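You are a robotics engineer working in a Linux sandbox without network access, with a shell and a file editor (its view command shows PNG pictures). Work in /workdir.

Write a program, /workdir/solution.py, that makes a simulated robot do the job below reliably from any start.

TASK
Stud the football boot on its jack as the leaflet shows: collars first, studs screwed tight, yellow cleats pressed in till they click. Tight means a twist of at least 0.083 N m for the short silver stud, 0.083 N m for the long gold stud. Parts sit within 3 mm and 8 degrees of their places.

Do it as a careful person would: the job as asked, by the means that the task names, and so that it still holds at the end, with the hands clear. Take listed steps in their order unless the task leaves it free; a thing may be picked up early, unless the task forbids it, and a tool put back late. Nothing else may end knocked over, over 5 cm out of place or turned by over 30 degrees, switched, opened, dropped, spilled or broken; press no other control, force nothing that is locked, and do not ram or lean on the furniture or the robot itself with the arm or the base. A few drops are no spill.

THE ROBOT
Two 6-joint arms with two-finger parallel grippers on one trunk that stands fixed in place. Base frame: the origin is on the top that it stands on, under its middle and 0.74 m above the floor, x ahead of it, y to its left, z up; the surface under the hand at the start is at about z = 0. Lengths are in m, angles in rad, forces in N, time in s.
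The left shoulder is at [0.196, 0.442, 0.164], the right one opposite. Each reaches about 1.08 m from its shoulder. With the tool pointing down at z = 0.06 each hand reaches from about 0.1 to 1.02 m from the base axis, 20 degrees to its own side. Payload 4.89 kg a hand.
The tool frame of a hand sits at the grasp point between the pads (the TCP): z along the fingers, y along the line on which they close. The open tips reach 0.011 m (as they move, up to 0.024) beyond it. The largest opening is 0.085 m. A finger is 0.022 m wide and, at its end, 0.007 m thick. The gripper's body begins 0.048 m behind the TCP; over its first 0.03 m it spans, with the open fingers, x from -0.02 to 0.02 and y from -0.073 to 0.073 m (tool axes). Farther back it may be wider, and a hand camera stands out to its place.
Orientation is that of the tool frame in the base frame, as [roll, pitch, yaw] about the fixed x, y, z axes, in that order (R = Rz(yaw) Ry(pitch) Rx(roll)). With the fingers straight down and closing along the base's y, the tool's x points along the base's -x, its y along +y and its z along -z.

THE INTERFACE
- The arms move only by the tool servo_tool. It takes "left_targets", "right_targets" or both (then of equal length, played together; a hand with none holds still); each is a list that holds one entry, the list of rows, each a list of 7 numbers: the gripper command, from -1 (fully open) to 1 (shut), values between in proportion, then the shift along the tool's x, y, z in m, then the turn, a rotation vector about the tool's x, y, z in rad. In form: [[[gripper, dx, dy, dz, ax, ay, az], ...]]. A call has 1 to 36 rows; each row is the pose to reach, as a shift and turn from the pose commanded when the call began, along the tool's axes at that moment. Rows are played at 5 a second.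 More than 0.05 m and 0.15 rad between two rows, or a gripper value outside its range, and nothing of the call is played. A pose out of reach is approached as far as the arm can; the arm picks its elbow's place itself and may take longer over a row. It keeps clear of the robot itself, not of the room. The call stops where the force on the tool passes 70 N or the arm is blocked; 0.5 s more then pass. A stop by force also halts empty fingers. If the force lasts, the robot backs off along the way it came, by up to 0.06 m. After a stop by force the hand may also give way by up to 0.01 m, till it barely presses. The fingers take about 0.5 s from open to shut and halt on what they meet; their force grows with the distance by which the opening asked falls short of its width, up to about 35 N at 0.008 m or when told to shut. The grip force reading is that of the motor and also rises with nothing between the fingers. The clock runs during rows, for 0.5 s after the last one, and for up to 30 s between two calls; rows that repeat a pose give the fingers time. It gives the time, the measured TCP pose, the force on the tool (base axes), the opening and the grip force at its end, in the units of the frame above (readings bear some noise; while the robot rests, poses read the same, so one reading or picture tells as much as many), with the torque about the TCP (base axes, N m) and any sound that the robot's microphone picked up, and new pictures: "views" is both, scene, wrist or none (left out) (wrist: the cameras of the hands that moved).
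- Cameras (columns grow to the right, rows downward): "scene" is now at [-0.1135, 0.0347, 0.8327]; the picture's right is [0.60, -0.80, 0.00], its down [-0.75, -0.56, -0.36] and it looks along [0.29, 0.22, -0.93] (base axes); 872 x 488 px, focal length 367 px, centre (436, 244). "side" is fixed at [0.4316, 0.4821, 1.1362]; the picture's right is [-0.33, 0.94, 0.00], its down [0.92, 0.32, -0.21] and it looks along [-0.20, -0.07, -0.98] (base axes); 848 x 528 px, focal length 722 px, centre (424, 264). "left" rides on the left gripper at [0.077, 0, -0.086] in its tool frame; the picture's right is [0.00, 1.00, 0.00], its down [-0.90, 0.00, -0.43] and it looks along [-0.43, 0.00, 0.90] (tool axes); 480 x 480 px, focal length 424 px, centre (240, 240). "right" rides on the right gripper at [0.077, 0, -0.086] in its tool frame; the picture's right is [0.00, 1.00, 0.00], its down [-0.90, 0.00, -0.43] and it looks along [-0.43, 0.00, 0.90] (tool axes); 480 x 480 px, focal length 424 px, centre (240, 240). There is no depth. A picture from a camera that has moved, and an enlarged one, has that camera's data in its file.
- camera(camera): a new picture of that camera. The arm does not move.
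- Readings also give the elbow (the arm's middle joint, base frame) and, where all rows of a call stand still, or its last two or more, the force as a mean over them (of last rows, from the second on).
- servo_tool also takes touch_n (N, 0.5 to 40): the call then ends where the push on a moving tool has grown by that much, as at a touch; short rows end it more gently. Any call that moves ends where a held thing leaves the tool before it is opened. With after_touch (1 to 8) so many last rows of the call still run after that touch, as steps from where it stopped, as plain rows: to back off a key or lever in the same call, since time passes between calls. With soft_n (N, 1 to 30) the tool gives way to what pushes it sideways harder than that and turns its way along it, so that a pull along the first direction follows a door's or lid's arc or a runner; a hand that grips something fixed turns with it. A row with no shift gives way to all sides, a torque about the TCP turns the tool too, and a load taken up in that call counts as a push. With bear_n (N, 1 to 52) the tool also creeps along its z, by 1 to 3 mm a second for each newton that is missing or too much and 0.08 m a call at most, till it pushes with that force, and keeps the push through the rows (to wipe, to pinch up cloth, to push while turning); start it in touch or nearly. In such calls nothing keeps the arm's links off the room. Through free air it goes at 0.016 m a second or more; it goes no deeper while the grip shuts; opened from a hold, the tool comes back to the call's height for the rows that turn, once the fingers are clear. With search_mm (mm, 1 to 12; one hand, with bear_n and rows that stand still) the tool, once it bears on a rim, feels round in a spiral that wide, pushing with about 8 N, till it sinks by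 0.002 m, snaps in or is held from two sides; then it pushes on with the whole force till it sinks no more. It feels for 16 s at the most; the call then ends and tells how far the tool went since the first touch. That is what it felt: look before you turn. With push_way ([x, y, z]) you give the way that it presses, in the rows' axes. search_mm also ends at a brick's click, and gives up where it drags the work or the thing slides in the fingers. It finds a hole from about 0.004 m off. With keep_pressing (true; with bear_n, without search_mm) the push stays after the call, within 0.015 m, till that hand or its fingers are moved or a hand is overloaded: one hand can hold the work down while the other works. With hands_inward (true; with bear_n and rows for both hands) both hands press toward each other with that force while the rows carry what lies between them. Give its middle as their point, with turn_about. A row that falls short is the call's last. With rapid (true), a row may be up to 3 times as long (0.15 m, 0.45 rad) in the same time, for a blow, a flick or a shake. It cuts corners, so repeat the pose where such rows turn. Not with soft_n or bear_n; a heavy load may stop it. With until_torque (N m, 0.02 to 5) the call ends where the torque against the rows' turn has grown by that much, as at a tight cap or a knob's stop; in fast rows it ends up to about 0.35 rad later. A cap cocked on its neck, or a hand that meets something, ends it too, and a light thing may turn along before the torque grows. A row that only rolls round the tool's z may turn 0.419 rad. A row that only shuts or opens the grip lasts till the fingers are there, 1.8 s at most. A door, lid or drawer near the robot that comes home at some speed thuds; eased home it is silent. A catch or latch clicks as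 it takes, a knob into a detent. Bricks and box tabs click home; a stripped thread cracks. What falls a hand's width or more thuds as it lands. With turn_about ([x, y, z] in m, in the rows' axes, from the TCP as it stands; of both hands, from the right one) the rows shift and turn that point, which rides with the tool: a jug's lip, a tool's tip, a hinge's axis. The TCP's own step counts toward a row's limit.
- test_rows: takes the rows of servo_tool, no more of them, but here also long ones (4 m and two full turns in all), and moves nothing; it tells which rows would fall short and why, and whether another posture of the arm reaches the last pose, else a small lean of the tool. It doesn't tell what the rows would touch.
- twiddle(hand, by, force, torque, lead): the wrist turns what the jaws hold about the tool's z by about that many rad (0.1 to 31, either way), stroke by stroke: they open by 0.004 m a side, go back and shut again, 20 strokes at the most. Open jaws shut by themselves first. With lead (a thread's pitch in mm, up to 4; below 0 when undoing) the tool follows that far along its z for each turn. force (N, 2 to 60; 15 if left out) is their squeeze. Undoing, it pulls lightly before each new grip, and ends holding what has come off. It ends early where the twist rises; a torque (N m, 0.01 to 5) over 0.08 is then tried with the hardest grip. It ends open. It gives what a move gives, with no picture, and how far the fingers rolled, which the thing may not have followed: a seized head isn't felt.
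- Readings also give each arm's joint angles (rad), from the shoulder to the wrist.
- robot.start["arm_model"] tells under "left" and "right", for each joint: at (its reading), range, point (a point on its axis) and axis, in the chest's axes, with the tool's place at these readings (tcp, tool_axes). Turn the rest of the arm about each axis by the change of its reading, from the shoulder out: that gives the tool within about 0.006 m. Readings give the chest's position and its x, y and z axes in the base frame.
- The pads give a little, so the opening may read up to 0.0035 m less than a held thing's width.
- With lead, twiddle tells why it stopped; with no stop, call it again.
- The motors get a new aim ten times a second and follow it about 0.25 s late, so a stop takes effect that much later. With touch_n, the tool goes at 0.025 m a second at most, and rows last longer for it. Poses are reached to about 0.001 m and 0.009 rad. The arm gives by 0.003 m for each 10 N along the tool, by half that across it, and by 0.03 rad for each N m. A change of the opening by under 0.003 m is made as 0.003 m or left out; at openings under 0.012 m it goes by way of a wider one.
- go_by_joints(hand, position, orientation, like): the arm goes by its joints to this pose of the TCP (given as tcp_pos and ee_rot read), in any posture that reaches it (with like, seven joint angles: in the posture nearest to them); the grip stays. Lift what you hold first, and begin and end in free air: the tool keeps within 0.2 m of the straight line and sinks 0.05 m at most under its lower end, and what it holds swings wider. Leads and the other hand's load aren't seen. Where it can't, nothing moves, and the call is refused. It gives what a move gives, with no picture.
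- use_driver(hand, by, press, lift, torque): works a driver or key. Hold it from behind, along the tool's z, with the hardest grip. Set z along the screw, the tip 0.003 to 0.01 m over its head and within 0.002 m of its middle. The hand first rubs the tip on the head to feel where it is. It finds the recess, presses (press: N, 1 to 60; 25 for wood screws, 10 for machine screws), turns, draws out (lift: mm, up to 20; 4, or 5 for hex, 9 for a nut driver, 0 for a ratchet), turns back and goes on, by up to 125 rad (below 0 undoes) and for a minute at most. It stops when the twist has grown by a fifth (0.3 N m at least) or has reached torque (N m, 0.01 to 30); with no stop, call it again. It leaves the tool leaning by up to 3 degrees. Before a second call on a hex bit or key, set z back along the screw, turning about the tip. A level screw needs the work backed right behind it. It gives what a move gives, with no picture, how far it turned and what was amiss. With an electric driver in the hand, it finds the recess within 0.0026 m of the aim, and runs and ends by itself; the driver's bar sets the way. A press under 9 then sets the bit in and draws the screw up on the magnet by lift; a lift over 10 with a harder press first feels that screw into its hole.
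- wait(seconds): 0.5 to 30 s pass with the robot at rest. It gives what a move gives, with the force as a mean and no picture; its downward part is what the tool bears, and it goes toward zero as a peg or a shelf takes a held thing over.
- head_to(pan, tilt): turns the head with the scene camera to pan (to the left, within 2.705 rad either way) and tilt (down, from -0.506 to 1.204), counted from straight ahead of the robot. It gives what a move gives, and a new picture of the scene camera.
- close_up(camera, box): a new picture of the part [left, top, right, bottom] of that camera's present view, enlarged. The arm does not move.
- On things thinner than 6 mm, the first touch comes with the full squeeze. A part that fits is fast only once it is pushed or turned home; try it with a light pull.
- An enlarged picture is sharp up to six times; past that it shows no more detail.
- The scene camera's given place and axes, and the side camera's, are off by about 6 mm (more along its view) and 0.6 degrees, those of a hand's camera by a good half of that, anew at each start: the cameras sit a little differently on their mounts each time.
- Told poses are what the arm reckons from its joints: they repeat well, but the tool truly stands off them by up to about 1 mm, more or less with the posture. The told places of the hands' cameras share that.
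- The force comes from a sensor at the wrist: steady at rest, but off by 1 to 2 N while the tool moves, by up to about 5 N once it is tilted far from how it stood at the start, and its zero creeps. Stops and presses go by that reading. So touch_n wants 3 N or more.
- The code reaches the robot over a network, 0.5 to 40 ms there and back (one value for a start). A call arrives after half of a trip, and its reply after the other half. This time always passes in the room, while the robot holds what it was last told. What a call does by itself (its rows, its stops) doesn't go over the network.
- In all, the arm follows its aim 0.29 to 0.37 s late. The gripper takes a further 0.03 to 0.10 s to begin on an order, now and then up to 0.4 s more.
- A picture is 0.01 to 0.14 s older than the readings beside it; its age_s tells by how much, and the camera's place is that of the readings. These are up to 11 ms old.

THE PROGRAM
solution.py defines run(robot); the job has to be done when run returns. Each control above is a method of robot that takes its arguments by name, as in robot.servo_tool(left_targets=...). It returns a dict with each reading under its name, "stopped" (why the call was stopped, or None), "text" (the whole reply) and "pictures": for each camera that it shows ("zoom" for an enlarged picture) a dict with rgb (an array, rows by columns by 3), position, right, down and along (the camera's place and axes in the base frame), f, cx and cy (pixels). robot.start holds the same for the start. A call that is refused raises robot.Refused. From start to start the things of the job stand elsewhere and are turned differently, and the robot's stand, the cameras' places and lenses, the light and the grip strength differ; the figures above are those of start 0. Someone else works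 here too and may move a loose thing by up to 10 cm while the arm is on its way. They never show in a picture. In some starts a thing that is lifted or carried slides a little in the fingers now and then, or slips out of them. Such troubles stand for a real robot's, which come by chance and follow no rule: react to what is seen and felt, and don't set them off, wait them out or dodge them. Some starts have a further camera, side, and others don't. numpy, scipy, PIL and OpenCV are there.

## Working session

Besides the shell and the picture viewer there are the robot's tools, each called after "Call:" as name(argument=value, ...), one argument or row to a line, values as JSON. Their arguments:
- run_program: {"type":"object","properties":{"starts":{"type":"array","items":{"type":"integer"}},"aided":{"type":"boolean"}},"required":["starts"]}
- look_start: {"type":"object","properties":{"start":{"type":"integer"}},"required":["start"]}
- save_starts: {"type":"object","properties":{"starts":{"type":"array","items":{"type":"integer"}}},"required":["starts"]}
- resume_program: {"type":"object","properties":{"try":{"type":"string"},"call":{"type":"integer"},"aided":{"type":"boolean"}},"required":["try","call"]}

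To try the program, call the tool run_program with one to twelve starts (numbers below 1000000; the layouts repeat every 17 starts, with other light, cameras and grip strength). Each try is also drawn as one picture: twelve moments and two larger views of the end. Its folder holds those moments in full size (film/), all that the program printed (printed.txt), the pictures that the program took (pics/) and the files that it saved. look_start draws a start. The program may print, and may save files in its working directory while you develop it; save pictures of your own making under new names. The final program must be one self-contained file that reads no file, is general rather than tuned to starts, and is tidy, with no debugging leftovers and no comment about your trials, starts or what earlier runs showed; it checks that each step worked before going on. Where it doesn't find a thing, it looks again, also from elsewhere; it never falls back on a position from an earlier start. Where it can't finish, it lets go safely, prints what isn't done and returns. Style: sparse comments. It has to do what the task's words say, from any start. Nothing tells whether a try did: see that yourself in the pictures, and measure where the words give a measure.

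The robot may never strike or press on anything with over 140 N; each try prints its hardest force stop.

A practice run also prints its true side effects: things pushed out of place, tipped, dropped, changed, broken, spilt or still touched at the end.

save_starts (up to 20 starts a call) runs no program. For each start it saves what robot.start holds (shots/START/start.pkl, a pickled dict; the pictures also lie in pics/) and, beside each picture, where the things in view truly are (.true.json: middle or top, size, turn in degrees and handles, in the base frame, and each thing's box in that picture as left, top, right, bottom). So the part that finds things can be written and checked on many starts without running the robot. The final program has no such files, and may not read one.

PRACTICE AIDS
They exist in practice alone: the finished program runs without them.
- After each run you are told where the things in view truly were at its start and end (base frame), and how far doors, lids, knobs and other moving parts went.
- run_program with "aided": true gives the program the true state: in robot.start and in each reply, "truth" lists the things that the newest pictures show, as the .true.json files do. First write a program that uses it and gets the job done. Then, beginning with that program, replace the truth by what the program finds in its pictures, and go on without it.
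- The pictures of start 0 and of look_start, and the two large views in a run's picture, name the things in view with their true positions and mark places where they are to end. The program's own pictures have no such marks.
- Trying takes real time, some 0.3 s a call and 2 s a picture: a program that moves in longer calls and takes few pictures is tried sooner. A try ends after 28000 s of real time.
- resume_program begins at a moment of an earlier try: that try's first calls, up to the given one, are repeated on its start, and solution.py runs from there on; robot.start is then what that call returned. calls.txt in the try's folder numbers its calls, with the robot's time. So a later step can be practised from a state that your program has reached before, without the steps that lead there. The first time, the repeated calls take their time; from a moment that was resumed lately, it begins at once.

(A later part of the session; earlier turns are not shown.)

```bash
cd /workdir; cat lib/i_plans.py lib/j_moves.py lib/k_carry.py
```

```text
# ------------------------------------------------------------------ grasps

CLEAR, MARGIN, PLAY, STANDOFF = 1.3 * MM, 2.5 * MM, 8 * MM, 45 * MM
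TILTS = np.arange(-50, 66, 5) * DEG
Goal = namedtuple('Goal', 'T floor seat cost', defaults=[0])
Plan = namedtuple('Plan', 'cost hand grasp width')


def holds(part, floor, jaw, goal, tilts, offsets=(0,), core=None):
    """Tool poses in the part's frame, with the pads on its core and above the top both here and at its goal."""
    kind, span, found = part.kind, part.kind.shape.corners @ jaw, []
    if core is None:
        core = kind.core if part.T[2, 2] > -0.5 else kind.core.max() - kind.core
    centre, half, sideways = core.mean() * Z, np.ptp(core) / 2, (np.ptp(span) + PLAY) / 2 + 7 * MM
    centre = centre + jaw * ((span.min() + span.max()) / 2 - centre @ jaw)
    depth, slide = (a.ravel() * MM for a in np.meshgrid(np.arange(0, 9, 0.25), np.arange(-10, 10.1, 0.5)))
    x, tipping = unit(np.cross(goal.T[2, :3], jaw) + 1e-9), part.T[2, :3] @ goal.T[2, :3] < 0.7
    drop = 1.5 * MM if not tipping else max(0.7 * kind.depth, 5 * MM) if goal.seat else 7 * MM
    for tilt in tilts:
        R = np.c_[x, jaw, np.cross(x, jaw)] @ turn(tilt * Y)
        if R[:, 2] @ part.T[2, :3] > -0.4 or tipping and goal.seat and tilt > 0.55:
            continue
        tips = centre + depth[:, None] * R[:, 2] + slide[:, None] * R[:, 0]
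        here, there = (tips @ T[2, :3] + T[2, 3] - level - CLEAR - abs(T[2, :3] @ R[:, :2]) @ (11 * MM, sideways)
                       for T, level in ((part.T, floor), goal[:2]))
        cover = np.minimum(depth - half * abs(R[2, 2]), 11 * MM - abs(slide) - half * abs(R[2, 0]))
        cost = (2 * np.exp(-cover / (3 * MM)) + 0.2 * np.exp(-here.clip(0) / MM) + (there.clip(None, 0) / drop) ** 2
                + 30 * abs(slide) + 2 * tilt ** 2 * (not tipping))
        cost[(here < 0) | (there < -drop) | (cover < MM)] = np.inf
        for offset in offsets:
            best = (cost + 1000 * (abs(offset) - np.sign(offset) * slide).clip(0)).argmin()
            if cost[best] < np.inf:
                found.append((cost[best], pose(tips[best] - tip_of(np.ptp(span)) * R[:, 2], R)))
    return found


def way_costs(name, tools, opening, blocks, margin=MARGIN):
    """How awkward it is to come in to each tool pose and to leave it; infinite where there is no room."""
    balls = gripper_balls(opening)
    balls[PAD_BALLS:, 3] += margin
    costs = np.where(joint_room(joints(name, tools)) > 0, 3 * (tools[:, 1, 3] * MIRROR[name][1] - 0.15).clip(0), np.inf)
    for up, out, weight in ((0, 0, 1), (0, STANDOFF, 0.2), (RISE, STANDOFF, 0.2), (0, 0.02, 0.1), (RISE, 0, 0.1)):
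        left = np.flatnonzero(costs < np.inf)
        if left.size:
            poses = tools[left]
            poses[:, :3, 3] += up * Z - out * poses[:, :3, 2]
            least, crowding = arm_room(name, poses, balls, blocks)
            costs[left] += np.where(least > 0.7 * MM, weight * crowding, np.inf)
    return costs


def view_costs(tools, point, blocks):
    """A cost for each tool pose at whose approach the camera can't see the point."""
    eyes = np.array([(back(T, STANDOFF) @ MOUNT)[:3, 3] for T in tools])
    return 2.0 * np.any([block.hides(eyes, point) for block in blocks if block.high[2] > point[2] + 0.02], 0)


def release_pose(goal, grasp, opening):
    """The tool's pose for a goal, raised as far as the fingertips need, and by how much."""
    tool = goal.T @ grasp
    lowest = (apply(tool, gripper_balls(opening)[:PAD_BALLS, :3])[:, 2]).min()
    lift = max(goal.floor + CLEAR - lowest, 0)
    return shifted(tool, lift * Z), lift


def any_ways(part):
    """Ever rougher ways to take a part that is only to be moved: with the pads' edge, askew, in a narrow gap."""
    start, edges = np.arctan2(part.T[1, 2], part.T[0, 2]), np.array([-8.5, -5, 5, 8.5]) * MM
    square, askew = ([part.T[:3, :3].T @ turn((start + yaw * DEG) * Z) @ turn(lean * DEG * Y)[:, 0]
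                      for yaw in range(0, 360, step) for lean in (0, -10, 10)] for step in (90, 15))
    pads = ({}, dict(offsets=edges), dict(offsets=[0, *edges], core=np.array([2, 3]) * MM))
    ways = [{}, *[dict(jaws=jaws, **pad) for jaws in (square, askew) for pad in pads]]
    return ways + [dict(way, margin=margin) for margin in (0.5 * MM, -1.5 * MM) for way in ways[-3:]]


def probes(tool):
    """The pose, and poses beside it, first those toward and away from the camera."""
    across = unit(tool[:3, 1] * [1, 1, 0])
    steps = ((0, 0), (1, 0), (-1, 0), (0, 1), (0, -1), (2, 0), (-2, 0),
             (1, 1), (-1, -1), (1, -1), (-1, 1), (3, 0), (-3, 0))
    return [shifted(tool, 1.3 * MM * (u * np.cross(Z, across) + v * across)) for u, v in steps]


# ------------------------------------------------------ moving and looking

SWEEPS = np.array([0.42, 0.16, -0.1, -0.36])


class Worker:
    """Both hands, and what they know of the bench."""

    def __init__(self, robot):
        self.hands, self.bench = [Hand(robot, name) for name in ('right', 'left')], None
        self.lost, self.stuck, self.shunned, self.trying = [], [], [], None
        self.troubles = self.vain_searches = 0
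        self.chance = np.random.default_rng(0)

    def other(self, hand):
        return self.hands[hand is self.hands[0]]

    def blocks(self, hand, *without):
        """What a hand has to keep clear of, with the other one parked."""
        if self.bench:
            known = self.bench.blocks(hand.part, *without)
        else:
            wall = max(0.63, hand.aim[0, 3] + 0.2) / MM
            known = [*TRUNK, Block(box((100, 900), (-900, 900), (0, 270))),
                     Block(box((wall, 999), (-900, 900), (0, 1500)))]
        return [TABLE, *known, *PARKED[self.other(hand).name]]

    def reach(self, hand, T, blocks):
        def way(A, B):
            return route(hand.name, A, B, hand.balls(), blocks)

        if poses := way(hand.aim, T):
            return hand.move(poses)
        for via in (PARK[hand.name], *[pose((0.36, T[1, 3], 0.4), down(yaw)) for yaw in (0, 1.5, -1.5, 3)]):
            if arm_room(hand.name, [via], hand.balls(), blocks)[0] > 0.02 and (
                    last := way(via, T)) and (first := way(hand.aim, via)):
                return hand.move(first + last)
        raise Trouble('no free way')

    def park(self, hand):
        other = self.other(hand)
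        if gap(hand.aim, PARK[hand.name])[0] > 0.01:
            self.reach(hand, PARK[hand.name], self.blocks(hand) + idle_blocks(other.name, other.aim))

    def travel(self, hand, T, opening=None):
        self.park(self.other(hand))
        if opening is not None and abs(opening - hand.opening) > MM:
            hand.grip(opening)
        self.reach(hand, T, self.blocks(hand))

    def effort(self, hand, tools, haste=1.0):
        """A cost for each tool pose, for the way to it and for being like one that went wrong before."""
        distance, angle = gap(hand.aim, np.array(tools))
        failures = [gap(T, np.array(tools)) for name, T in self.shunned if name == hand.name]
        return haste * (0.6 * distance + 0.12 * angle) + sum(2.0 * (d < 0.03) * (a < 0.3) for d, a in failures)

    def wide(self, hand):
        view, other = hand.look(), self.other(hand)
        view.screens += [*arm_blocks(hand.name, hand.aim), *arm_blocks(other.name, other.aim), *TRUNK]
        return view

    def sweep(self, ys, xs=(0.2, 0.39), neighbours=2):
        """Pictures from high over these strips of the bench, each with its neighbours from a step aside."""
        views = []
        for k, y in enumerate(ys):
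            hand = self.hands[int(y > 0)]
            for x in xs[::(-1) ** k]:
                R = down(0, (22 if x < 0.3 else 7) * DEG)
                T = pose(np.array([x, y, 0.58]) - R @ MOUNT[:3, 3], R)
                self.travel(hand, T, OPEN)
                if hand.mount is MOUNT:
                    hand.calibrate()
                views.append(self.wide(hand))
                for step in (np.sign(0.3 - x) * X, -np.sign(y) * Y)[:neighbours]:
                    hand.go(shifted(T, 0.06 * step))
                    views.append(self.wide(hand))
        return views

    def survey(self):
        """Finds the fixtures and whatever else stands on the bench, and gives the pictures."""
        self.park(self.hands[0])
        self.park(self.hands[1])
        views = self.sweep(SWEEPS + self.chance.uniform(-0.06, 0.06) * bool(self.troubles))
        fits = [find_fixture(views[::3], *shapes) for shapes in FIXTURES]
        note('fixtures', *[float(q) for q, _ in fits])
        if min(quality for quality, _ in fits) < 0.6:
            self.troubles += 5
            raise Trouble('the holder, the tray or the boot was not found')
        bench = Bench(*[T for _, T in fits])
        ys = [T[1, 3] for _, T in fits]
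        if min(ys) - 0.24 < min(SWEEPS):
            views += self.sweep([min(ys) - 0.3])
        clouds = [relief(views[i], views[i + 1:i + 3]) for i in range(0, len(views), 3)]
        bench.others, bench.skirts = other_things(clouds, [*TRUNK, *bench.fixtures])
        bench.others += [fence(min(ys) - 0.42, -1), fence(max(ys) + 0.42, 1)]
        self.bench = bench
        return [view for i, view in enumerate(views) if i % 3 != 1]

    def overlook(self, point, distance=0.26):
        """Brings a camera to where it has a clear view of a point, and gives its hand."""
        options, rim = [], point + ring(0.012, 0.003, 6)
        screens = [b for b in self.bench.screens() if b.high[2] > point[2] + 0.02]
        for hand in self.hands:
            poses = [hand.aim]
            for yaw, tilt, far in itertools.product(range(-135, 181, 45), (25, 8, -10, 45, 60), (0, 0.14)):
                R = down(yaw * DEG, tilt * DEG)
                poses.append(pose(point - R @ (MOUNT[:3, 3] + (distance + far) * MOUNT[:3, 2]), R))
            for T in itertools.compress(poses, arm_room(hand.name, poses, hand.balls(), self.blocks(hand))[0] > 0.02):
                camera = T @ MOUNT
                ray = point - camera[:3, 3]
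                u, v, depth = ray @ camera[:3, :3]
                if 0.7 < depth / distance < 1.7 and abs(u) < 0.4 * depth and -0.4 < v / depth < 0.02:
                    hidden = np.any([b.hides(rim, camera[:3, 3]) for b in screens], 0).mean()
                    cost = 4 * hidden + (norm(ray[:2]) / ray[2]) ** 2 + 2 * depth + 0.1 * (T is not hand.aim)
                    options.append((cost + self.effort(hand, [T])[0], hand, T))
        if not options:
            raise Trouble('a place is out of sight')
        _, hand, T = min(options, key=lambda option: option[0])
        if T is not hand.aim:
            self.travel(hand, T)
        return hand

    def inspect(self, spot):
        hand = self.overlook(spot)
        view = hand.zoom(spot, 0.035)
        view.screens += self.bench.screens()
        part = self.bench.identify(view, spot)
        if part and part.kind in self.bench.missing():
            self.bench.add(part)
            note('found', part.kind.name[:7], part.middle() / MM, 'lean', np.arccos(part.T[2, 2].clip(-1, 1)) / DEG, bool(part.seat))
        else:
            self.bench.blanks.append(spot)

    def hunt(self, views, most):
        """Inspects the likeliest spots in these pictures till no part is missing."""
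        bench = self.bench
        spots = bench.spots(views)
        for _ in range(most):
            here = self.hands[0].aim if gap(self.hands[0].aim, PARK['right'])[0] > 0.01 else self.hands[1].aim
            spots = [(s, p, kinds) for s, p, kinds in spots if set(kinds) & set(bench.missing())
                     and all(norm((part.middle() - p)[:2]) > 0.01 for part in bench.parts)]
            if not spots:
                break
            spot = max(spots, key=lambda s: min(s[0], 0.9) * 0.5 ** sum(norm(b - s[1]) < 0.01 for b in bench.blanks)
                       / (1 + norm((s[1] - here[:3, 3])[:2])))[1]
            spots = [s for s in spots if norm(s[1] - spot) > 0.008]
            try:
                self.inspect(spot)
            except Trouble:
                bench.blanks.append(spot)


# ---------------------------------------------------------------- carrying

class Carrier(Worker):
    def goals(self, seats, part):
        return [Goal(T, T[2, 3], seat) for seat in seats if part.kind in seat.kinds and self.bench.vacant(seat, part)
                for T in seat.poses()]

    def best_goal(self, hand, grasp, width, goals, blocks):
        tools = np.array([goal.T @ grasp for goal in goals])
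        tools[:, 2, 3] += release_pose(goals[0], grasp, width + PLAY)[1]
        costs = way_costs(hand.name, tools, width + PLAY, blocks) + self.effort(hand, tools, 0.5)
        costs += [goal.cost for goal in goals]
        return costs.min(), goals[costs.argmin()]

    def plan(self, part, goals, limit=np.inf, tilts=TILTS, jaws=None, margin=MARGIN, **pads):
        """The easiest way to take a part such that it can be put at one of the goals; None if there is none."""
        floor, options, plans = self.bench.floor(part), [], []
        blocks = {hand: self.blocks(hand, part) for hand in self.hands}
        for jaw in (part.kind.jaws if jaws is None else jaws) if goals else ():
            width, found = np.ptp(part.kind.shape.corners @ jaw), holds(part, floor, jaw, goals[0], tilts, **pads)
            tools = np.array([part.T @ grasp for _, grasp in found])
            for hand in self.hands if found else ():
                costs = way_costs(hand.name, tools, width + PLAY, blocks[hand], margin)
                if costs.min() < np.inf:
                    costs += view_costs(tools, part.middle(), blocks[hand]) + self.effort(hand, tools)
                    options += [Plan(cost + own, hand, grasp, width) for cost, (own, grasp) in zip(costs, found)]
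        for plan in sorted(options, key=lambda plan: plan.cost)[:80]:
            if plan.cost >= limit or plans and (len(plans) > 3 or plan.cost > plans[0].cost):
                break
            cost = plan.cost + self.best_goal(plan.hand, plan.grasp, plan.width, goals, blocks[plan.hand])[0]
            plans += [plan._replace(cost=cost)] * int(cost < limit)
        return min(plans, key=lambda plan: plan.cost, default=None)

    def places(self, part, R, onward):
        """Free places to lay a part in this attitude, from which it is easily taken on to one of the onward goals."""
        kind = part.kind
        laid = [(kind.laid(turn(yaw * DEG * Z) @ R, point), point[2])
                for point in self.bench.free_points(part) for yaw in range(0, 360, 30)]
        poses, costs = np.array([T for T, _ in laid]), np.full(len(laid), np.inf)
        for hand in self.hands if laid and onward else ():
            blocks, level = self.blocks(hand, part), abs(kind.jaws @ R[2])
            for jaw in kind.jaws[level < level.min() + 0.01][::5 if kind is COLLAR and R[2, 2] > 0.99 else 1]:
                width = np.ptp(kind.shape.corners @ jaw)
                found = holds(Part(kind, poses[0]), laid[0][1], jaw, onward[0], TILTS)
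                for own, grasp in sorted(found, key=lambda hold: hold[0])[:3]:
                    own += self.best_goal(hand, grasp, width, onward, blocks)[0]
                    if own < np.inf:
                        costs = np.minimum(costs, own + way_costs(hand.name, poses @ grasp, width + PLAY, blocks))
        return [Goal(*laid[i], None, costs[i] - costs.min()) for i in costs.argsort()[:40] if costs[i] < np.inf]

    def forget(self, part):
        """Has a part looked for anew."""
        self.bench.parts.remove(part)
        self.lost.append(part.middle())

    def recheck(self, hand, part, view=None):
        """Measures a part anew in a close picture, unless it is hidden there."""
        def best_of(poses):
            return Part(kind, locate(kind.shape, poses, view, 0.005, kind.spread)[1])

        def offset(T):
            return norm((seen.T - T)[:2, 3])

        view, kind, seat = view or hand.zoom(part.middle(), 0.03), part.kind, part.seat
        view.screens += self.bench.screens(part)
        if not len(part.outline(view)):
            return
        spins = (0,) if kind is COLLAR else range(-30, 30, 10) if seat and kind in STUDS else (0, -8, 8)
        poses = [pose(part.T[:3, 3], turn(spin * DEG * Z) @ part.T[:3, :3]) for spin in spins]
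        seen = best_of(poses)
        on_end = abs(part.T[2, 2]) > 0.8 and not seat
        if on_end and (kind is COLLAR or offset(part.T) > 1.5 * MM or not seen.shows(view)):
            under = self.bench.below(part.middle())
            seen = best_of(poses + [kind.laid(R, under) for R in kind.rests if abs(R[2, 2]) > 0.99])
        shown = seen.shows(view)
        if seat and seat.below:
            points = view.on_level(view.project(seen.T[:3, 3]), seat.T[2, 3] + np.arange(7)[:, None] * MM)
            seen.T[:3, 3] = min(points, key=lambda point: norm(point[:2] - seat.T[:2, 3]))
        note('recheck', part.kind.name[:7], np.round(np.multiply(getattr(seen, 'stat', 0), 100)), (seen.T - part.T)[:3, 3] / MM, gap(seen.T, part.T)[1] / DEG)
        if not shown or seat and (min(offset(seat.T), offset(part.T)) > 2.5 * MM or seen.T[2, 2] < 0.985):
            self.forget(part)
            raise Trouble(f'a {kind.name} is not where it should be')
        part.T = seen.T

    def take(self, part, goals, **ways):
        """Shuts a hand on a part; gives that hand, or None if no grasp suits the goals."""
        plan = self.plan(part, goals, **ways)
        for _ in range(4):
            if plan is None:
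                return None
            hand, before = plan.hand, back(part.T @ plan.grasp, STANDOFF)
            self.trying = (hand.name, part.T @ plan.grasp)
            self.travel(hand, before, plan.width + PLAY)
            self.recheck(hand, part)
            plan = self.plan(part, goals, **ways)
            if plan and plan.hand is hand:
                distance, angle = gap(before, back(part.T @ plan.grasp, STANDOFF))
                if distance + 0.05 * angle < 0.03:
                    break
        else:
            raise Trouble('no steady grasp')
        tool = part.T @ plan.grasp
        self.trying = (hand.name, tool)
        self.travel(hand, back(tool, STANDOFF), plan.width + PLAY)
        if hand.feel(tool):
            if gap(hand.at(), tool)[0] > 3 * MM:
                raise Trouble('the fingers met something')
            hand.go(shifted(hand.aim, MM * Z))
        hand.clasp(plan.width)
        note('pick', hand.name, 'cost', plan.cost, 'tilt', np.arcsin(tool[2, 0]) / DEG, 'w', plan.width / MM, hand.width() / MM, hand.read('ft_force'))
        if hand.empty() or goals[0].seat and abs(hand.width() - plan.width) > 4.5 * MM:
            self.forget(part)
            raise Trouble(f'the fingers missed a {part.kind.name}')
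        hand.part, hand.source = part, Goal(part.T, self.bench.floor(part), part.seat)
        hand.hold = inverse(hand.at()) @ part.T
        hand.hold[1, 3] = inverse(plan.grasp)[1, 3]
        part.seat = self.trying = None
        return hand

    def check_hold(self, hand, view):
        """Measures how the part sits in the fingers, but for its distance from the camera."""
        part, tool = hand.part, hand.at()
        held, shape, fits = tool @ hand.hold, part.kind.shape, []
        middle = apply(held, part.kind.middle)
        near, ray = view.around(middle, 0.028, 0.2 * MM), unit(middle - view.eye)
        across = unit(np.cross(tool[:3, 1], ray))
        axes = np.c_[across, np.cross(ray, across), ray]
        for spin, slide in itertools.product((0, -15, 15, 30) if part.kind in STUDS else (0,), (0, -2, 2, -4, 4)):
            T = shifted(held, slide * MM * across) @ pose(R=turn(spin * DEG * Z))
            T = refine([(shape, near)], T, [MM, 0.5 * MM, 0, 0.03, 0.08, 0.03], axes, (8, 5, 3, 2))
            fits.append((match(shape, T, near) - np.dot(gap(T @ pose(R=turn(-spin * DEG * Z)), held), (10, 0.1)), T))
        part.T = max(fits, key=lambda fit: fit[0])[1]
        hold = inverse(tool) @ part.T
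        note('hold', match(shape, part.T, near), (hold - hand.hold)[:3, 3] / MM, turn_of(hold[:3, :3] @ hand.hold[:3, :3].T) / DEG, hand.width() / MM)
        hand.hold = hold

    def find_seat(self, hand, seat, view):
        """How far a seat is from where it was taken to be, across the line of sight."""
        view.screens.append(hand.part.block())
        place = seat.below or seat
        quality, T = locate(seat.mark, [place.T], view, 0.003, [2 * MM, 2 * MM, 0, 0, 0, 0])
        shift, ray = T[:3, 3] - place.T[:3, 3], unit(T[:3, 3] - view.eye)
        note('seat', quality, (shift - shift @ ray * ray) / MM)
        if seat.below:
            self.recheck(hand, self.bench.on(seat.below), view)
        return (shift - shift @ ray * ray) * (quality > 0.6)

    def aim(self, hand, goals):
        """Brings the held part near the best goal; gives that, the tool's pose for it and how far this is raised."""
        part, opening = hand.part, hand.width() + PLAY
        for _ in range(3):
            cost, goal = self.best_goal(hand, inverse(hand.hold), hand.width(), goals, self.blocks(hand))
            if cost == np.inf:
                break
            first, lift = release_pose(goal, inverse(hand.hold), opening)
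            self.trying = (hand.name, first)
            self.travel(hand, back(shifted(first, RISE * Z), STANDOFF))
            if goal.seat is None:
                return goal, first, lift
            view = hand.zoom([goal.T[:3, 3], apply(hand.aim @ hand.hold, part.kind.middle)], 0.025)
            self.check_hold(hand, view)
            shift = self.find_seat(hand, goal.seat, view)
            spins = [shifted(goal.T, shift) @ pose(R=turn(spin * DEG * Z)) for spin in range(-40, 41, 2)
                     if spin == 0 or part.kind is not CLEAT]
            goal = goal._replace(T=min(spins, key=lambda T: gap(T, part.T)[1]), floor=goal.floor + shift[2])
            tool, lift = release_pose(goal, inverse(hand.hold), opening)
            if gap(tool, first)[1] < 0.1:
                return goal, tool, lift
        raise Trouble('no room to put the part')

    def lower(self, hand, tool, depth):
        """Lowers a part this deep into its seat; where it bears on the rim, tries again a little aside."""
        for T in probes(tool):
            above = shifted(T, (depth + 2.5 * MM) * Z)
            hand.go(above, 0.02)
            idle = hand.bear(above)
            push = hand.bear(shifted(T, max(depth - 3.5 * MM, -0.5 * MM) * Z)) - idle
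            note('probe', (T - tool)[:3, 3] / MM, push, (hand.at() - hand.aim)[:3, 3] / MM)
            if push < 4:
                return T
            hand.go(above)
        raise Trouble('a part does not go into its seat')

    def release(self, hand, goal):
        part = hand.part
        part.T, part.seat, hand.part = goal.T, goal.seat, None
        hand.grip(hand.width() + PLAY)
        hand.go(back(hand.aim, STANDOFF), 0.015)
        return part

    def put(self, hand, goals):
        """Puts the held part at one of the goals, and looks that it is there."""
        goal, tool, lift = self.aim(hand, goals)
        if goal.seat:
            hand.bear(shifted(self.lower(hand, tool, hand.part.kind.depth - lift), -0.5 * MM * Z))
        else:
            hand.go(shifted(tool, RISE * Z), 0.015)
            hand.feel(tool)
        note('put', 'lift', lift / MM, (hand.at() - tool)[:3, 3] / MM, hand.read('ft_force'), 'tilt', np.arcsin(tool[2, 0]) / DEG, goal.T[:3, 3] / MM)
        part = self.release(hand, goal)
        if goal.seat:
            self.recheck(hand, part)
        else:
            self.forget(part)
        self.trying = None
        return part
```

```bash
cd /workdir; cat lib/l_fit.py lib/x_dev.py lib/x_drop.py lib/x_t1.py lib/x_t2.py; cat off.py; cat fin.py
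```

```text
# --------------------------------------------------------------- fastening

TIGHT = 0.083
FLAT, ACROSS, CORNERS = 60 * DEG, 13 * MM, 15 * MM
THREAD_TURN = 37


class Spanner:
    """A hand that holds a stud by its flats and turns it stroke by stroke."""

    def __init__(self, hand, goal, blocks):
        self.hand, self.seat, self.width = hand, goal.seat, hand.width()
        self.tool = pose(goal.T[:3, 3] + (tip_of(ACROSS) + 2.3 * MM) * Z, upright(hand.aim))
        rolls = np.arange(-360, 361, 5) * DEG
        stuck = rolls[arm_room(hand.name, rolled(self.tool, rolls), gripper_balls(0.02), blocks)[0] < MM]
        self.low, self.high = stuck[stuck < 0].max() + 10 * DEG, stuck[stuck > 0].min() - 10 * DEG
        if self.high - self.low < FLAT + 0.7:
            raise Trouble('no room to turn a stud')
        self.angle, self.flats, self.planes = 0.0, 0.0, []
        self.mark_plane()

    def stroke(self, angle, **options):
        """Rolls forward and counts how far the stud followed; tells whether a torque stopped it."""
        stopped = self.hand.roll(angle, **options)
        T = self.hand.at()
        self.angle += (turn_of(self.tool[:3, :3].T @ T[:3, :3])[2] - self.angle + 0.3) % (2 * np.pi) - 0.3
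        lag = FLAT / 2 - np.arccos(np.clip(self.hand.width() - self.width + ACROSS, ACROSS, CORNERS) / CORNERS)
        self.seat.turned += self.angle - lag - self.flats
        self.flats = self.angle - lag
        self.mark_plane()
        return stopped

    def mark_plane(self):
        """The stud's axis lies in the plane between the shut pads."""
        T = self.hand.at()
        self.planes.append([*T[:2, 1], T[:2, 1] @ (T - self.tool)[:2, 3]])

    def back_round(self):
        """Opens, and goes back to the first flats in reach, centred on the stud."""
        planes = np.vstack([self.planes[-4:], 0.2 * X, 0.2 * Y])
        axis = shifted(self.tool, [*np.linalg.lstsq(planes[:, :2], planes[:, 2], rcond=None)[0], 0])
        self.flats = self.low + (self.flats - self.low) % FLAT
        self.hand.grip(CORNERS + 4.5 * MM)
        self.hand.roll(self.flats - self.angle)
        self.hand.go(rolled(axis, [self.flats])[0])
        self.angle = self.flats

    def run_down(self):
        """One long stroke; tells whether the twist rose."""
        self.back_round()
        self.hand.clasp(ACROSS)
        self.mark_plane()
        return self.stroke(self.high - self.angle, until_torque=0.06)

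    def tighten(self):
        """Turns slowly till the pads ride up the corners; gives the most twist that the stud stood at rest."""
        self.back_round()
        zero, most = self.hand.twist(), 0.0
        self.hand.clasp(ACROSS)
        for _ in range(min(9, int((self.high - self.angle) / 0.1))):
            self.stroke(0.1)
            most = max(most, self.hand.twist() - zero)
            note('  tight', int(most * 1000), self.hand.width() / MM, self.seat.turned)
            if most > 1.6 * TIGHT or self.angle - self.flats > 0.1:
                break
        return most


class Fitter(Carrier):
    def start_stud(self, hand, goals):
        """Sets the held stud in an insert and turns it till the thread has taken; gives its goal."""
        rolls, grasp = np.arange(-0.3, 2.3, 0.25), inverse(hand.hold)
        tools = [T for goal in goals for T in rolled(shifted(goal.T, 3 * MM * Z) @ grasp, rolls)]
        free = arm_room(hand.name, tools, gripper_balls(0.02), self.blocks(hand, *self.bench.parts))[0]
        free = free.reshape(len(goals), -1).min(1)
        goal, tool, _ = self.aim(hand, [goal._replace(cost=5 * (clear < MM)) for goal, clear in zip(goals, free)])
        tip = -hand.part.kind.depth * Z
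        for T in probes(pose(apply(goal.T, tip) - upright(tool) @ apply(hand.hold, tip), upright(tool))):
            hand.go(shifted(T, RISE * Z), 0.02)
            idle = hand.bear(hand.aim)
            for _ in range(2):
                hand.push(idle + 3.5, T[2, 3])
                note('  set', (hand.at() - T)[:3, 3] / MM, hand.read('mean force')[2] - idle)
                hand.roll(0.6)
                hand.bear(hand.aim)
            if hand.tug(idle):
                goal.seat.turned = 1.2
                return goal
        raise Trouble('a stud does not take the thread')

    def screw(self, hand, goal):
        """Screws a stud whose thread has taken down tight."""
        part, hand.part = hand.part, None
        part.T, part.seat = goal.T, goal.seat
        spanner, twists = Spanner(hand, goal, self.blocks(hand, *self.bench.parts)), []
        for _ in range(40):
            if twists or spanner.run_down():
                twist = spanner.tighten()
                twists += [twist] * int(twist > 0.6 * TIGHT)
            best = sum(sorted(twists)[-3:]) / 3
            if len(twists) > 5 or best > 1.35 * TIGHT or goal.seat.turned > 1.5 * THREAD_TURN:
                break
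        note('screwed', np.array(twists) * 1000, goal.seat.turned, spanner.low / DEG, spanner.high / DEG)
        hand.grip(CORNERS + 4.5 * MM)
        hand.go(back(hand.aim, STANDOFF), 0.015)
        if best < TIGHT or goal.seat.turned < 0.85 * THREAD_TURN:
            raise Trouble('a stud does not go down tight')
        goal.seat.fast = True

    def press(self, hand, cleat):
        """Pushes a cleat that stands in its slot home with the shut fingertips."""
        top = pose(apply(cleat.T, (cleat.kind.shape.corners[:, 2].max() + tip_of(0)) * Z), upright(hand.aim))
        hand.grip(0)
        hand.go(shifted(top, 5 * MM * Z), 0.02)
        hand.push(hand.bear(hand.aim) + 50, top[2, 3] - 0.025)
        cleat.seat.fast = hand.clicked()
        note('pressed', cleat.seat.fast, (hand.at() - top)[:3, 3] / MM, hand.read('mean force'))
        hand.go(back(top, STANDOFF), 0.015)
        if not cleat.seat.fast:
            raise Trouble('a cleat does not click')

    def fit(self, seats):
        """Fastens a stud or a cleat in one of these seats: one that stands there, or else one from the holder."""
        kind = seats[0].kinds[0]
        begun = [part for part in self.bench.parts if part.seat in seats]
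        ways = dict(tilts=[0], jaws=kind.jaws[1::2])
        plans = [(self.plan(part, self.goals(seats, part), **ways), part)
                 for part in begun or self.bench.parts if part.kind is kind and part.seat and not part.seat.fast]
        part = min(plans, key=lambda plan: plan[0].cost if plan[0] else np.inf)[1]
        note('=== fit', kind.name, bool(begun))
        goals = self.goals(seats, part)
        hand = self.take(part, goals, **ways)
        if not hand:
            self.forget(part)
            raise Trouble(f'a {kind.name} is out of reach')
        if not (begun and hand.tug()):
            hand.lift()
            if kind is CLEAT:
                self.press(hand, self.put(hand, goals))
            else:
                self.screw(hand, self.start_stud(hand, goals))
        elif kind is CLEAT:
            self.release(hand, hand.source).seat.fast = True
        else:
            self.screw(hand, hand.source._replace(T=hand.source.seat.T))
        self.trying = None

import pickle, time, os, sys, traceback
np.set_printoptions(precision=4, suppress=True, linewidth=200)
LOG = []; TAG = ['']; LAST_REPLY = [None]; CALLS = [0]; TRACE = []
class Spy:
    def __init__(self, robot): self._r = robot; self.start = robot.start; self.Refused = robot.Refused
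    def __getattr__(self, k):
        f = getattr(self._r, k)
        def g(**a):
            CALLS[0] += 1; LAST_REPLY[0] = r = f(**a)
            TRACE.append(dict(n=CALLS[0], name=k, args=a, reply={q: v for q, v in r.items() if q not in ('pictures', 'truth')}, tag=TAG[0])); return r
        return g
_init = Hand.__init__
def init(self, robot, name): _init(self, robot if isinstance(robot, Spy) else Spy(robot), name)
Hand.__init__ = init
_look = Hand.look
def look(self, box=None):
    v = _look(self, box)
    LOG.append(dict(tag=TAG[0], hand=self.name, png=cv2.imencode('.png', v.rgb)[1], T=v.T, f=v.f, centre=v.centre, tool=self.at(), mount=self.mount,
                    opening=self.width(), box=box, t=self.reading['time'], call=CALLS[0], truth=LAST_REPLY[0].get('truth'), view=v))
    return v
Hand.look = look
def dump(**k):
    pickle.dump(dict(log=[{**e, 'view': None, 'screens': [b.__dict__ for b in e['view'].screens] if e['box'] is not None else []} for e in LOG], trace=TRACE, **k), open('log.pkl', 'wb'))
_play = Hand.play
def play(self, poses, openings=None, **o):
    start = self.aim; n = len(TRACE)
    r = _play(self, poses, openings, **o)
    TRACE[n].update(start=start, poses=poses, result=r, hand=self.name)
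    return r
Hand.play = play

def note(*a):
    line = ' '.join(x if isinstance(x, str) else np.array2string(np.round(x, 1), separator=',').replace(' ', '') if isinstance(x, np.ndarray) else '%.2f' % x if isinstance(x, float) else str(x) for x in a)
    with open('notes.txt', 'a') as f: f.write('%d %s\n' % (CALLS[0], line))
class Pk(pickle.Pickler):
    def persistent_id(self, o):
        if isinstance(o, Spy): return 'ROBOT'
        return NAMES.get(id(o))
class Uk(pickle.Unpickler):
    def persistent_load(self, k): return self.robot if k == 'ROBOT' else GLOBALS[k]
INSERT = BORE
GLOBALS = globals()
NAMES = {id(v): k for k, v in list(GLOBALS.items()) if k != "INSERT" if isinstance(v, (Kind, Outline, Solid)) or k == 'MOUNT' or isinstance(v, type) and v.__module__ == Hand.__module__}
def save(job, label=''):
    keep = [h.reading for h in job.hands]
    for h in job.hands: h.reading = {k: v for k, v in h.reading.items() if k not in ('pictures', 'truth')}
    with open('state_%d.pkl' % CALLS[0], 'wb') as f: Pk(f).dump(job)
    note('STATE', label, 't', float(max(h.reading['time'] for h in job.hands)))
def restore(robot, run, call):
    u = Uk(open('/workdir/runs/%s/state_%d.pkl' % (run, call), 'rb')); u.robot = Spy(robot); CALLS[0] = call
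    job = u.load(); job.__dict__.setdefault('stuck', []); job.__dict__.setdefault('vain_searches', 0)
    return job
def truth(job, word=''):
    return [(x['centre'], x['yaw'], x['tilt']) for x in LAST_REPLY[0].get('truth', []) if word in x['name']]

_move = Hand.move
DICE = [None]
def move(self, poses):
    if DICE[0] is None: DICE[0] = np.random.default_rng(int(abs(self.robot.start['right_tcp_pos'][0]) * 1e4) + int(self.robot.start['pictures']['scene']['rgb'][100, 100].sum()))
    if self.part and len(poses) >= 5 and DICE[0].random() < 0.2:
        k = DICE[0].integers(2, len(poses)); self.play(poses[:k])
        note('DROP', self.part.kind.name, self.at()[:3, 3] / MM)
        part, self.part = self.part, None
        self.play([poses[k]] * 4, [self.width() + 0.008] * 2 + [0] * 2); self.part = part
        raise Trouble('dropped on purpose')
    return _move(self, poses)
Hand.move = move
PATIENCE = 70

import traceback
def run(robot):
    job = Job(robot)
    try:
        job.work()
    except Exception:
        traceback.print_exc()
    print('troubles', job.troubles, 'calls', CALLS[0]); dump()

import traceback
def run(robot):
    job = restore(robot, RUN, CALL); job.stuck = []; job.troubles = 0
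    for h in job.hands: h.reading = robot.start
    try:
        for _ in range(STEPS):
            save(job)
            try:
                if not job.step(): break
            except Trouble as t:
                note('TROUBLE', str(t)[:90]); job.recover()
    except Exception:
        traceback.print_exc()
    dump()
RUN, CALL, STEPS = '031_start41', 478, 5
import sys,pickle,time,mk
open('/workdir/my/cur.py','w').write(mk.lib()+open('/workdir/lib/x_dev.py').read())
sys.path.insert(0,'/workdir/my')
import cur
from cur import *
cur.note=lambda *a:None
class NoRobot:
    start={}; Refused=KeyError
cur.INSERT=cur.BORE
def state(run,call): return restore(NoRobot(),run,call)
def names(job,hand):
    b=job.bench; N={id(TABLE):'table'}
    for n,L in (('trunk',TRUNK),('fix',b.fixtures),('other',b.others),('parked',PARKED[job.other(hand).name])):
        for i,x in enumerate(L): N[id(x)]=f'{n}{i}'
    return N
def why(job,hand,T,opening,part=None):
    N=names(job,hand); tool=gripper_balls(opening); q=joints(hand.name,[T])
    if joint_room(q)[0]<0: return 'joint '+str(q[0].round(1))
    B=arm_balls(hand.name,q,tool)[0]; out=[]
    B=B[:-2]
    for k in job.blocks(hand,part):
        d=k.distance(B[:,:3])-B[:,3]
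        if d.min()<.0035: out.append('%s:b%d:%.0f'%(N.get(id(k),'part'),d.argmin(),d.min()/MM))
    own=arm_room(hand.name,[T],tool,[])[0][0]
    return ' '.join(out)+(' own%.0f'%(own/MM) if own<.004 else '')
def pics(run):
    d=pickle.load(open(f'/workdir/runs/{run}/log.pkl','rb'))
    for e in d['log']: e['v']=View(cv2.imdecode(e['png'],1),e['T'],e['f'],e['centre'],finger_blocks(e['tool'],e['opening']))
    return d
def pic(d,call): return min(d['log'],key=lambda e:abs(e['call']-call))['v']
def idn(job,d,c,spot):
    b=job.bench; view=pic(d,c); view.screens+=b.screens()
    for kind in KINDS:
        seats=[s for s in b.stands+b.seats if kind in s.kinds and kind is not COLLAR and norm(s.T[:3,3]-spot)<.02]
        for seat in (None,*seats):
            poses=[kind.laid(R,b.below(spot)) for R in kind.rests]
            if seat: poses=[shifted(T,3*MM*Z*bool(seat.below)) for T in seat.poses()[:4]]
            part=Part(kind,locate(kind.shape,poses,view,.002 if seat else .011,kind.spread)[1],seat)
            print(c,kind.name[:8],bool(seat),part.shows(view),kind in STUDS and part.like_stud(view),np.round(getattr(part,'stat',0),2),(part.T[:3,3]/MM).round(1),part.T[2,2].round(2),round(evidence(kind.shape,part.T,view.around(spot,.035,.3*MM)),1))
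import mk,ast,re,sys
src=mk.lib()
lines=[l for l in src.split('\n') if not l.strip().startswith('note(') and '# DEV' not in l]
src='\n'.join(lines)
compile(src,'s','exec')
out=sys.argv[1] if len(sys.argv)>1 else '/workdir/my/final.py'
open(out,'w').write(src)
print(len(lines),'lines')
for i,l in enumerate(lines):
    if len(l)>120: print('long',i+1,len(l),l.strip()[:70])
tree=ast.parse(src)
loads={n.id for n in ast.walk(tree) if isinstance(n,ast.Name) and isinstance(n.ctx,ast.Load)}|{n.attr for n in ast.walk(tree) if isinstance(n,ast.Attribute) and isinstance(n.ctx,ast.Load)}
for n in ast.walk(tree):
    if isinstance(n,(ast.FunctionDef,ast.ClassDef)) and n.name not in loads and n.name not in('run','__init__'): print('unused def',n.name)
    if isinstance(n,ast.FunctionDef):
        ld={m.id for m in ast.walk(n) if isinstance(m,ast.Name) and isinstance(m.ctx,ast.Load)}
        st={m.id for m in ast.walk(n) if isinstance(m,ast.Name) and isinstance(m.ctx,ast.Store)}|{a.arg for a in n.args.args}
        for v in st-ld-{'_','self'}: print('unused local',n.name,v)
    if isinstance(n,ast.Attribute) and isinstance(n.ctx,ast.Store) and n.attr not in loads: print('unused attr',n.attr)
for n in tree.body:
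    if isinstance(n,ast.Assign):
        for m in ast.walk(n):
            if isinstance(m,ast.Name) and isinstance(m.ctx,ast.Store) and m.id not in loads: print('unused global',m.id)
import builtins
defined={n.id for n in ast.walk(tree) if isinstance(n,ast.Name) and isinstance(n.ctx,ast.Store)}|{n.name for n in ast.walk(tree) if isinstance(n,(ast.FunctionDef,ast.ClassDef,ast.ExceptHandler))}|{a.arg for a in ast.walk(tree) if isinstance(a,ast.arg)}|{(a.asname or a.name) for a in ast.walk(tree) if isinstance(a,ast.alias)}|set(dir(builtins))
print('undefined',{n.id for n in ast.walk(tree) if isinstance(n,ast.Name)}-defined)
```

```bash
cd /workdir; grep -v -E "probe|recheck|hold |^[0-9]+ seat|STATE" runs/034_start54/notes.txt | tail -50; cat runs/034_start54/printed.txt
```

```text
1328 found yellow  [195.1,-176.7,4.3] lean 90.00 False
1328 --- yellow cleat [195.1,-176.7,4.3] relay 0
1333 pick right cost 3.48 tilt 10.00 w 20.00 20.00 [-0.6,-0.7,2.1]
1337 put lift 0.00 [0.2,0.1,-0.] [-1.,-0.6,2.4] tilt 10.08 [194.7,-179.8,4.3]
1341 found yellow  [195.2,-176.9,4.3] lean 90.00 False
1341 --- yellow cleat [195.2,-176.9,4.3] relay 0
1346 pick right cost 3.49 tilt 10.00 w 20.00 20.00 [-0.8,-0.7,1.4]
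1350 put lift 0.00 [0.4,-0.,0.4] [-0.8,-1.1,1.7] tilt 9.91 [194.8,-179.8,4.2]
1354 found yellow  [195.,-176.7,4.3] lean 90.00 False
1354 --- yellow cleat [195.,-176.7,4.3] relay 0
1359 pick right cost 3.49 tilt 10.00 w 20.00 20.00 [-1.,-0.5,1.2]
1363 put lift 0.00 [0.4,0.3,0.3] [-0.7,-0.6,4.1] tilt 10.08 [194.8,-179.8,4.2]
1367 found yellow  [194.9,-177.1,4.3] lean 90.00 False
1367 --- yellow cleat [194.9,-177.1,4.3] relay 0
1372 pick right cost 3.49 tilt 10.00 w 20.00 20.00 [-0.7,-0.4,1.9]
1376 put lift 0.00 [0.2,-0.1,0.1] [-0.6,-0.8,1.9] tilt 9.97 [194.8,-179.8,4.2]
1381 found yellow  [194.9,-176.7,4.3] lean 90.00 False
1381 --- yellow cleat [194.9,-176.7,4.3] relay 0
1386 pick right cost 3.49 tilt 10.00 w 20.00 20.00 [-0.7,-0.5,1.6]
1390 put lift 0.00 [0.2,-0.1,0.2] [-0.9,-0.6,2.6] tilt 10.31 [194.9,-179.8,4.2]
1394 found yellow  [194.8,-177.,4.3] lean 90.00 False
1394 --- yellow cleat [194.8,-177.,4.3] relay 0
1399 pick right cost 3.39 tilt 0.00 w 20.00 20.00 [-0.9,-0.6,1.1]
1403 put lift 0.00 [0.8,-0.3,0.4] [-1.,-0.8,0.8] tilt 0.40 [143.1,-93.6,4.2]
1408 found yellow  [144.9,-91.2,4.3] lean 90.00 False
1408 --- yellow cleat [144.9,-91.2,4.3] relay 0
1413 pick right cost 2.99 tilt 0.00 w 20.00 20.00 [-0.4,-0.2,1.2]
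1417 put lift 0.00 [0.5,-0.8,0.1] [-0.4,-0.4,0.9] tilt 0.23 [143.1,-93.6,4.2]
1422 found yellow  [145.,-91.9,4.3] lean 90.00 False
1422 --- yellow cleat [145.,-91.9,4.3] relay 0
1427 pick right cost 2.99 tilt 0.00 w 20.00 20.00 [-0.6,-0.4,1.3]
1431 put lift 0.00 [0.5,-0.5,0.1] [-0.6,-0.7,1.] tilt 0.40 [143.2,-93.6,4.3]
1436 found yellow  [144.8,-91.5,4.3] lean 90.00 False
1436 --- yellow cleat [144.8,-91.5,4.3] relay 0
1441 pick right cost 2.99 tilt 0.00 w 20.00 20.00 [-0.6,-0.2,1.2]
1445 put lift 0.00 [0.3,-0.4,0.2] [-0.4,-0.1,1.1] tilt 0.29 [143.2,-93.7,4.2]
1450 found yellow  [145.1,-91.2,4.3] lean 90.00 False
1450 --- yellow cleat [145.1,-91.2,4.3] relay 0
1455 pick right cost 2.99 tilt 0.00 w 20.00 20.00 [-0.4,-0.3,1.3]
1459 put lift 0.00 [0.7,-0.3,-0.1] [-0.5,-0.2,1.4] tilt 0.23 [143.3,-93.7,4.2]
1465 found yellow  [145.5,-90.8,4.3] lean 90.00 False
1465 --- yellow cleat [145.5,-90.8,4.3] relay 0
1470 pick right cost 2.99 tilt 0.00 w 20.00 20.00 [-0.6,-0.2,0.8]
1474 put lift 0.00 [0.8,-0.2,0.1] [-0.6,-0.5,0.9] tilt 0.23 [143.4,-93.7,4.2]
1479 found yellow  [144.9,-91.2,4.3] lean 90.00 False
1479 --- yellow cleat [144.9,-91.2,4.3] relay 0
1484 pick right cost 2.99 tilt 0.00 w 20.00 20.00 [-0.5,-0.6,1.]
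1488 put lift 0.00 [1.,-0.1,0.5] [-0.6,-0.5,0.6] tilt 0.29 [143.4,-93.7,4.2]
1493 found yellow  [144.9,-90.9,4.3] lean 90.00 False
1495 resync 3.99
Held up: a short silver stud is not where it should be
Held up: dropped on purpose
Held up: a yellow cleat is not where it should be
Held up: dropped on purpose
Held up: dropped on purpose
Held up: dropped on purpose
Held up: dropped on purpose
Not done: 6 of 6 red collars, 4 of 4 short silver studs, 2 of 2 long gold studs, 2 of 2 yellow cleats
troubles 8 calls 1495
```

```bash
cd /workdir; grep -v -E "probe|hold |^[0-9]+ seat|STATE" runs/034_start54/notes.txt | head -110 | cut -c1-140
```

```text
61 fixtures 0.85 0.83 0.84
81 found short s [188.5,-170.6,6.5] lean 90.00 False
83 found yellow  [249.9,-135.1,4.3] lean 90.00 False
85 found long go [273.4,-43.3,6.5] lean 90.00 False
87 found short s [230.5,14.8,6.5] lean 90.00 False
89 found red col [284.8,190.4,19.5] lean 0.27 False
91 found red col [328.2,186.5,11.5] lean 0.18 False
92 found red col [326.6,234.4,11.5] lean 0.73 False
93 found red col [284.2,241.4,19.5] lean 0.62 False
95 found red col [341.5,277.3,15.8] lean 33.67 False
96 found red col [284.5,290.1,19.5] lean 1.08 False
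98 found yellow  [435.9,-44.8,4.3] lean 90.00 False
100 found short s [534.4,-277.2,6.5] lean 90.00 False
102 found long go [347.2,-380.9,6.5] lean 90.00 False
104 found short s [102.5,-193.4,6.5] lean 90.00 False
104 --- short silver stud [102.5,-193.4,6.5] direct 0
107 recheck short s [67.,27.,-3.,4.] [0.1,0.5,-0.] 0.11
110 pick right cost 4.43 tilt 60.00 w 15.00 14.80 [0.6,0.4,3.8]
117 put lift 6.66 [-0.,0.1,-0.8] [-0.4,0.5,-0.7] tilt -30.61 [285.2,-190.,16.]
120 recheck short s [76.,21.,-4.,1.] [-0.6,0.1,-0.] 30.37
120 --- short silver stud [534.4,-277.2,6.5] direct 0
122 recheck short s [19.,0.,-1.,6.] [-4.2,3.4,0.] 8.38
122 TROUBLE a short silver stud is not where it should be
128 found short s [581.3,-228.2,6.5] lean 90.00 False
128 --- short silver stud [188.5,-170.6,6.5] relay 0
130 recheck short s [67.,31.,-3.,4.] [-0.1,0.2,-0.] 0.26
133 pick right cost 2.89 tilt 0.00 w 15.00 14.80 [0.2,-0.6,0.7]
138 put lift 0.00 [0.,0.6,-0.1] [0.1,-0.2,0.9] tilt 0.11 [365.7,-218.8,22.5]
142 found short s [366.3,-218.9,22.5] lean 90.00 False
142 --- short silver stud [366.3,-218.9,22.5] direct 0
145 recheck short s [72.,27.,-5.,0.] [-0.5,-0.1,0.] 0.92
148 pick right cost 4.04 tilt 65.00 w 15.00 14.80 [0.2,1.8,-1.3]
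155 put lift 5.61 [0.1,-0.,-0.8] [0.4,-0.1,2.] tilt -25.29 [345.6,-239.8,16.]
158 recheck short s [68.,22.,-5.,1.] [0.7,-0.5,-0.] 30.21
158 --- yellow cleat [249.9,-135.1,4.3] relay 0
161 recheck yellow  [86.,29.,8.,83.] [0.4,-0.,0.] 0.04
164 pick right cost 3.69 tilt 0.00 w 20.00 20.00 [0.1,0.,0.9]
168 put lift 0.00 [-0.,0.4,0.2] [-0.2,-0.4,1.4] tilt -0.17 [320.2,-304.3,20.3]
172 found yellow  [323.2,-304.8,20.3] lean 90.00 False
172 --- yellow cleat [323.2,-304.8,20.3] direct 0
174 recheck yellow  [82.,26.,8.,69.] [-0.1,-0.3,0.] 0.07
177 pick right cost 4.74 tilt 65.00 w 20.00 19.20 [0.4,1.2,0.2]
179 DROP yellow cleat [360.5,-307.5,62.4]
180 TROUBLE dropped on purpose
185 found yellow  [354.6,-284.1,20.3] lean 90.00 False
185 --- yellow cleat [354.6,-284.1,20.3] direct 0
188 recheck yellow  [81.,23.,8.,60.] [0.,-0.,0.] 0.09
191 pick right cost 4.71 tilt 65.00 w 20.00 19.20 [0.1,1.7,-0.7]
198 put lift 3.84 [0.3,0.7,-0.8] [0.2,0.1,-0.8] tilt -23.58 [405.1,-215.,16.]
201 recheck yellow  [52.,9.,8.,77.] [0.4,-6.2,0.] 2.92
201 TROUBLE a yellow cleat is not where it should be
203 found yellow  [405.3,-222.8,20.3] lean 90.00 False
203 --- yellow cleat [405.3,-222.8,20.3] direct 0
206 recheck yellow  [85.,26.,6.,69.] [-0.2,-0.1,0.] 0.25
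209 pick right cost 6.70 tilt 65.00 w 20.00 19.60 [0.1,2.2,-2.6]
217 put lift 4.15 [0.5,0.4,-0.4] [-0.3,1.1,0.6] tilt -24.01 [405.3,-215.2,15.7]
220 recheck yellow  [89.,24.,8.,75.] [-0.3,1.,-0.] 1.58
220 --- long gold stud [273.4,-43.3,6.5] relay 0
223 recheck long go [82.,27.,11.,56.] [-0.,-0.3,-0.] 0.33
226 pick right cost 3.52 tilt -20.00 w 27.00 26.50 [0.2,0.2,0.7]
228 DROP long gold stud [260.4,-53.7,40.]
229 TROUBLE dropped on purpose
232 found long go [256.7,-58.5,6.5] lean 90.00 False
232 --- short silver stud [230.5,14.8,6.5] relay 0
235 recheck short s [65.,27.,-3.,5.] [0.,0.,0.] 0.26
238 pick right cost 2.75 tilt 0.00 w 15.00 14.80 [0.3,-0.1,0.9]
240 DROP short silver stud [297.4,-111.7,113.1]
241 TROUBLE dropped on purpose
245 found short s [270.2,-75.,6.5] lean 90.00 False
245 --- yellow cleat [435.9,-44.8,4.3] relay 0
248 recheck yellow  [89.,36.,7.,78.] [0.3,0.2,0.] 0.09
251 pick right cost 5.96 tilt 25.00 w 20.00 19.60 [0.3,0.,1.1]
255 put lift 0.00 [0.1,0.4,0.4] [1.1,-0.6,4.4] tilt 24.81 [279.1,-216.3,20.3]
259 found yellow  [280.2,-219.2,20.3] lean 90.00 False
259 --- yellow cleat [280.2,-219.2,20.3] direct 0
261 recheck yellow  [82.,23.,6.,52.] [-0.4,-0.7,0.] 0.13
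264 pick right cost 6.77 tilt 65.00 w 20.00 19.20 [-0.1,2.1,-2.7]
266 DROP yellow cleat [311.1,-252.7,60.2]
267 TROUBLE dropped on purpose
269 found yellow  [309.8,-234.,20.3] lean 90.00 False
269 --- long gold stud [347.2,-380.9,6.5] relay 0
272 recheck long go [83.,34.,11.,58.] [0.1,-0.2,-0.] 0.09
275 pick right cost 3.12 tilt 0.00 w 27.00 26.50 [-0.1,-0.1,1.]
279 put lift 0.00 [0.5,0.2,-0.] [-0.1,-0.4,1.3] tilt 0.00 [320.5,-304.4,22.5]
283 found long go [323.3,-304.7,22.5] lean 90.00 False
283 --- long gold stud [323.3,-304.7,22.5] direct 0
286 recheck long go [84.,33.,12.,55.] [0.2,-0.,-0.] 0.02
289 pick right cost 3.78 tilt 65.00 w 15.00 14.80 [-0.2,1.4,-0.3]
296 put lift 2.99 [0.3,0.3,-0.5] [0.3,-0.6,2.3] tilt -24.96 [345.7,-289.9,15.8]
299 recheck long go [85.,28.,5.,58.] [0.6,-0.3,-0.] 0.14
299 --- short silver stud [581.3,-228.2,6.5] relay 0
302 recheck short s [65.,27.,-4.,3.] [-0.3,-0.2,0.] 0.51
305 pick right cost 4.12 tilt -25.00 w 22.00 21.60 [-0.3,0.5,-0.6]
310 put lift 0.00 [-0.3,0.1,0.4] [0.,-0.6,3.7] tilt -24.92 [279.9,-305.2,22.5]
314 found short s [279.8,-305.7,22.5] lean 90.00 False
314 --- short silver stud [279.8,-305.7,22.5] direct 0
317 recheck short s [69.,27.,-4.,2.] [0.2,-0.2,-0.] 0.23
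320 pick right cost 4.26 tilt 65.00 w 15.00 14.80 [0.2,1.5,-0.2]
322 DROP short silver stud [286.7,-259.,93.5]
323 TROUBLE dropped on purpose
327 found short s [274.2,-226.5,22.5] lean 90.00 False
327 --- short silver stud [274.2,-226.5,22.5] direct 0
330 recheck short s [72.,29.,-4.,1.] [-0.,-0.5,0.] 0.31
333 pick right cost 5.37 tilt 60.00 w 15.00 14.80 [-0.6,1.2,-0.8]
340 put lift 5.97 [0.1,0.5,-0.6] [0.,-0.9,2.6] tilt -29.37 [285.4,-290.3,15.8]
343 recheck short s [71.,26.,-4.,2.] [-0.1,-0.,0.] 0.55
343 --- long gold stud [256.7,-58.5,6.5] relay 0
346 recheck long go [85.,32.,12.,58.] [-5.1,4.7,-0.] 3.50
349 pick right cost 4.46 tilt 0.00 w 14.77 13.20 [0.1,0.4,3.2]
354 put lift 0.00 [0.5,0.1,0.2] [-0.5,-0.4,0.5] tilt 0.00 [143.2,-93.4,6.5]
```

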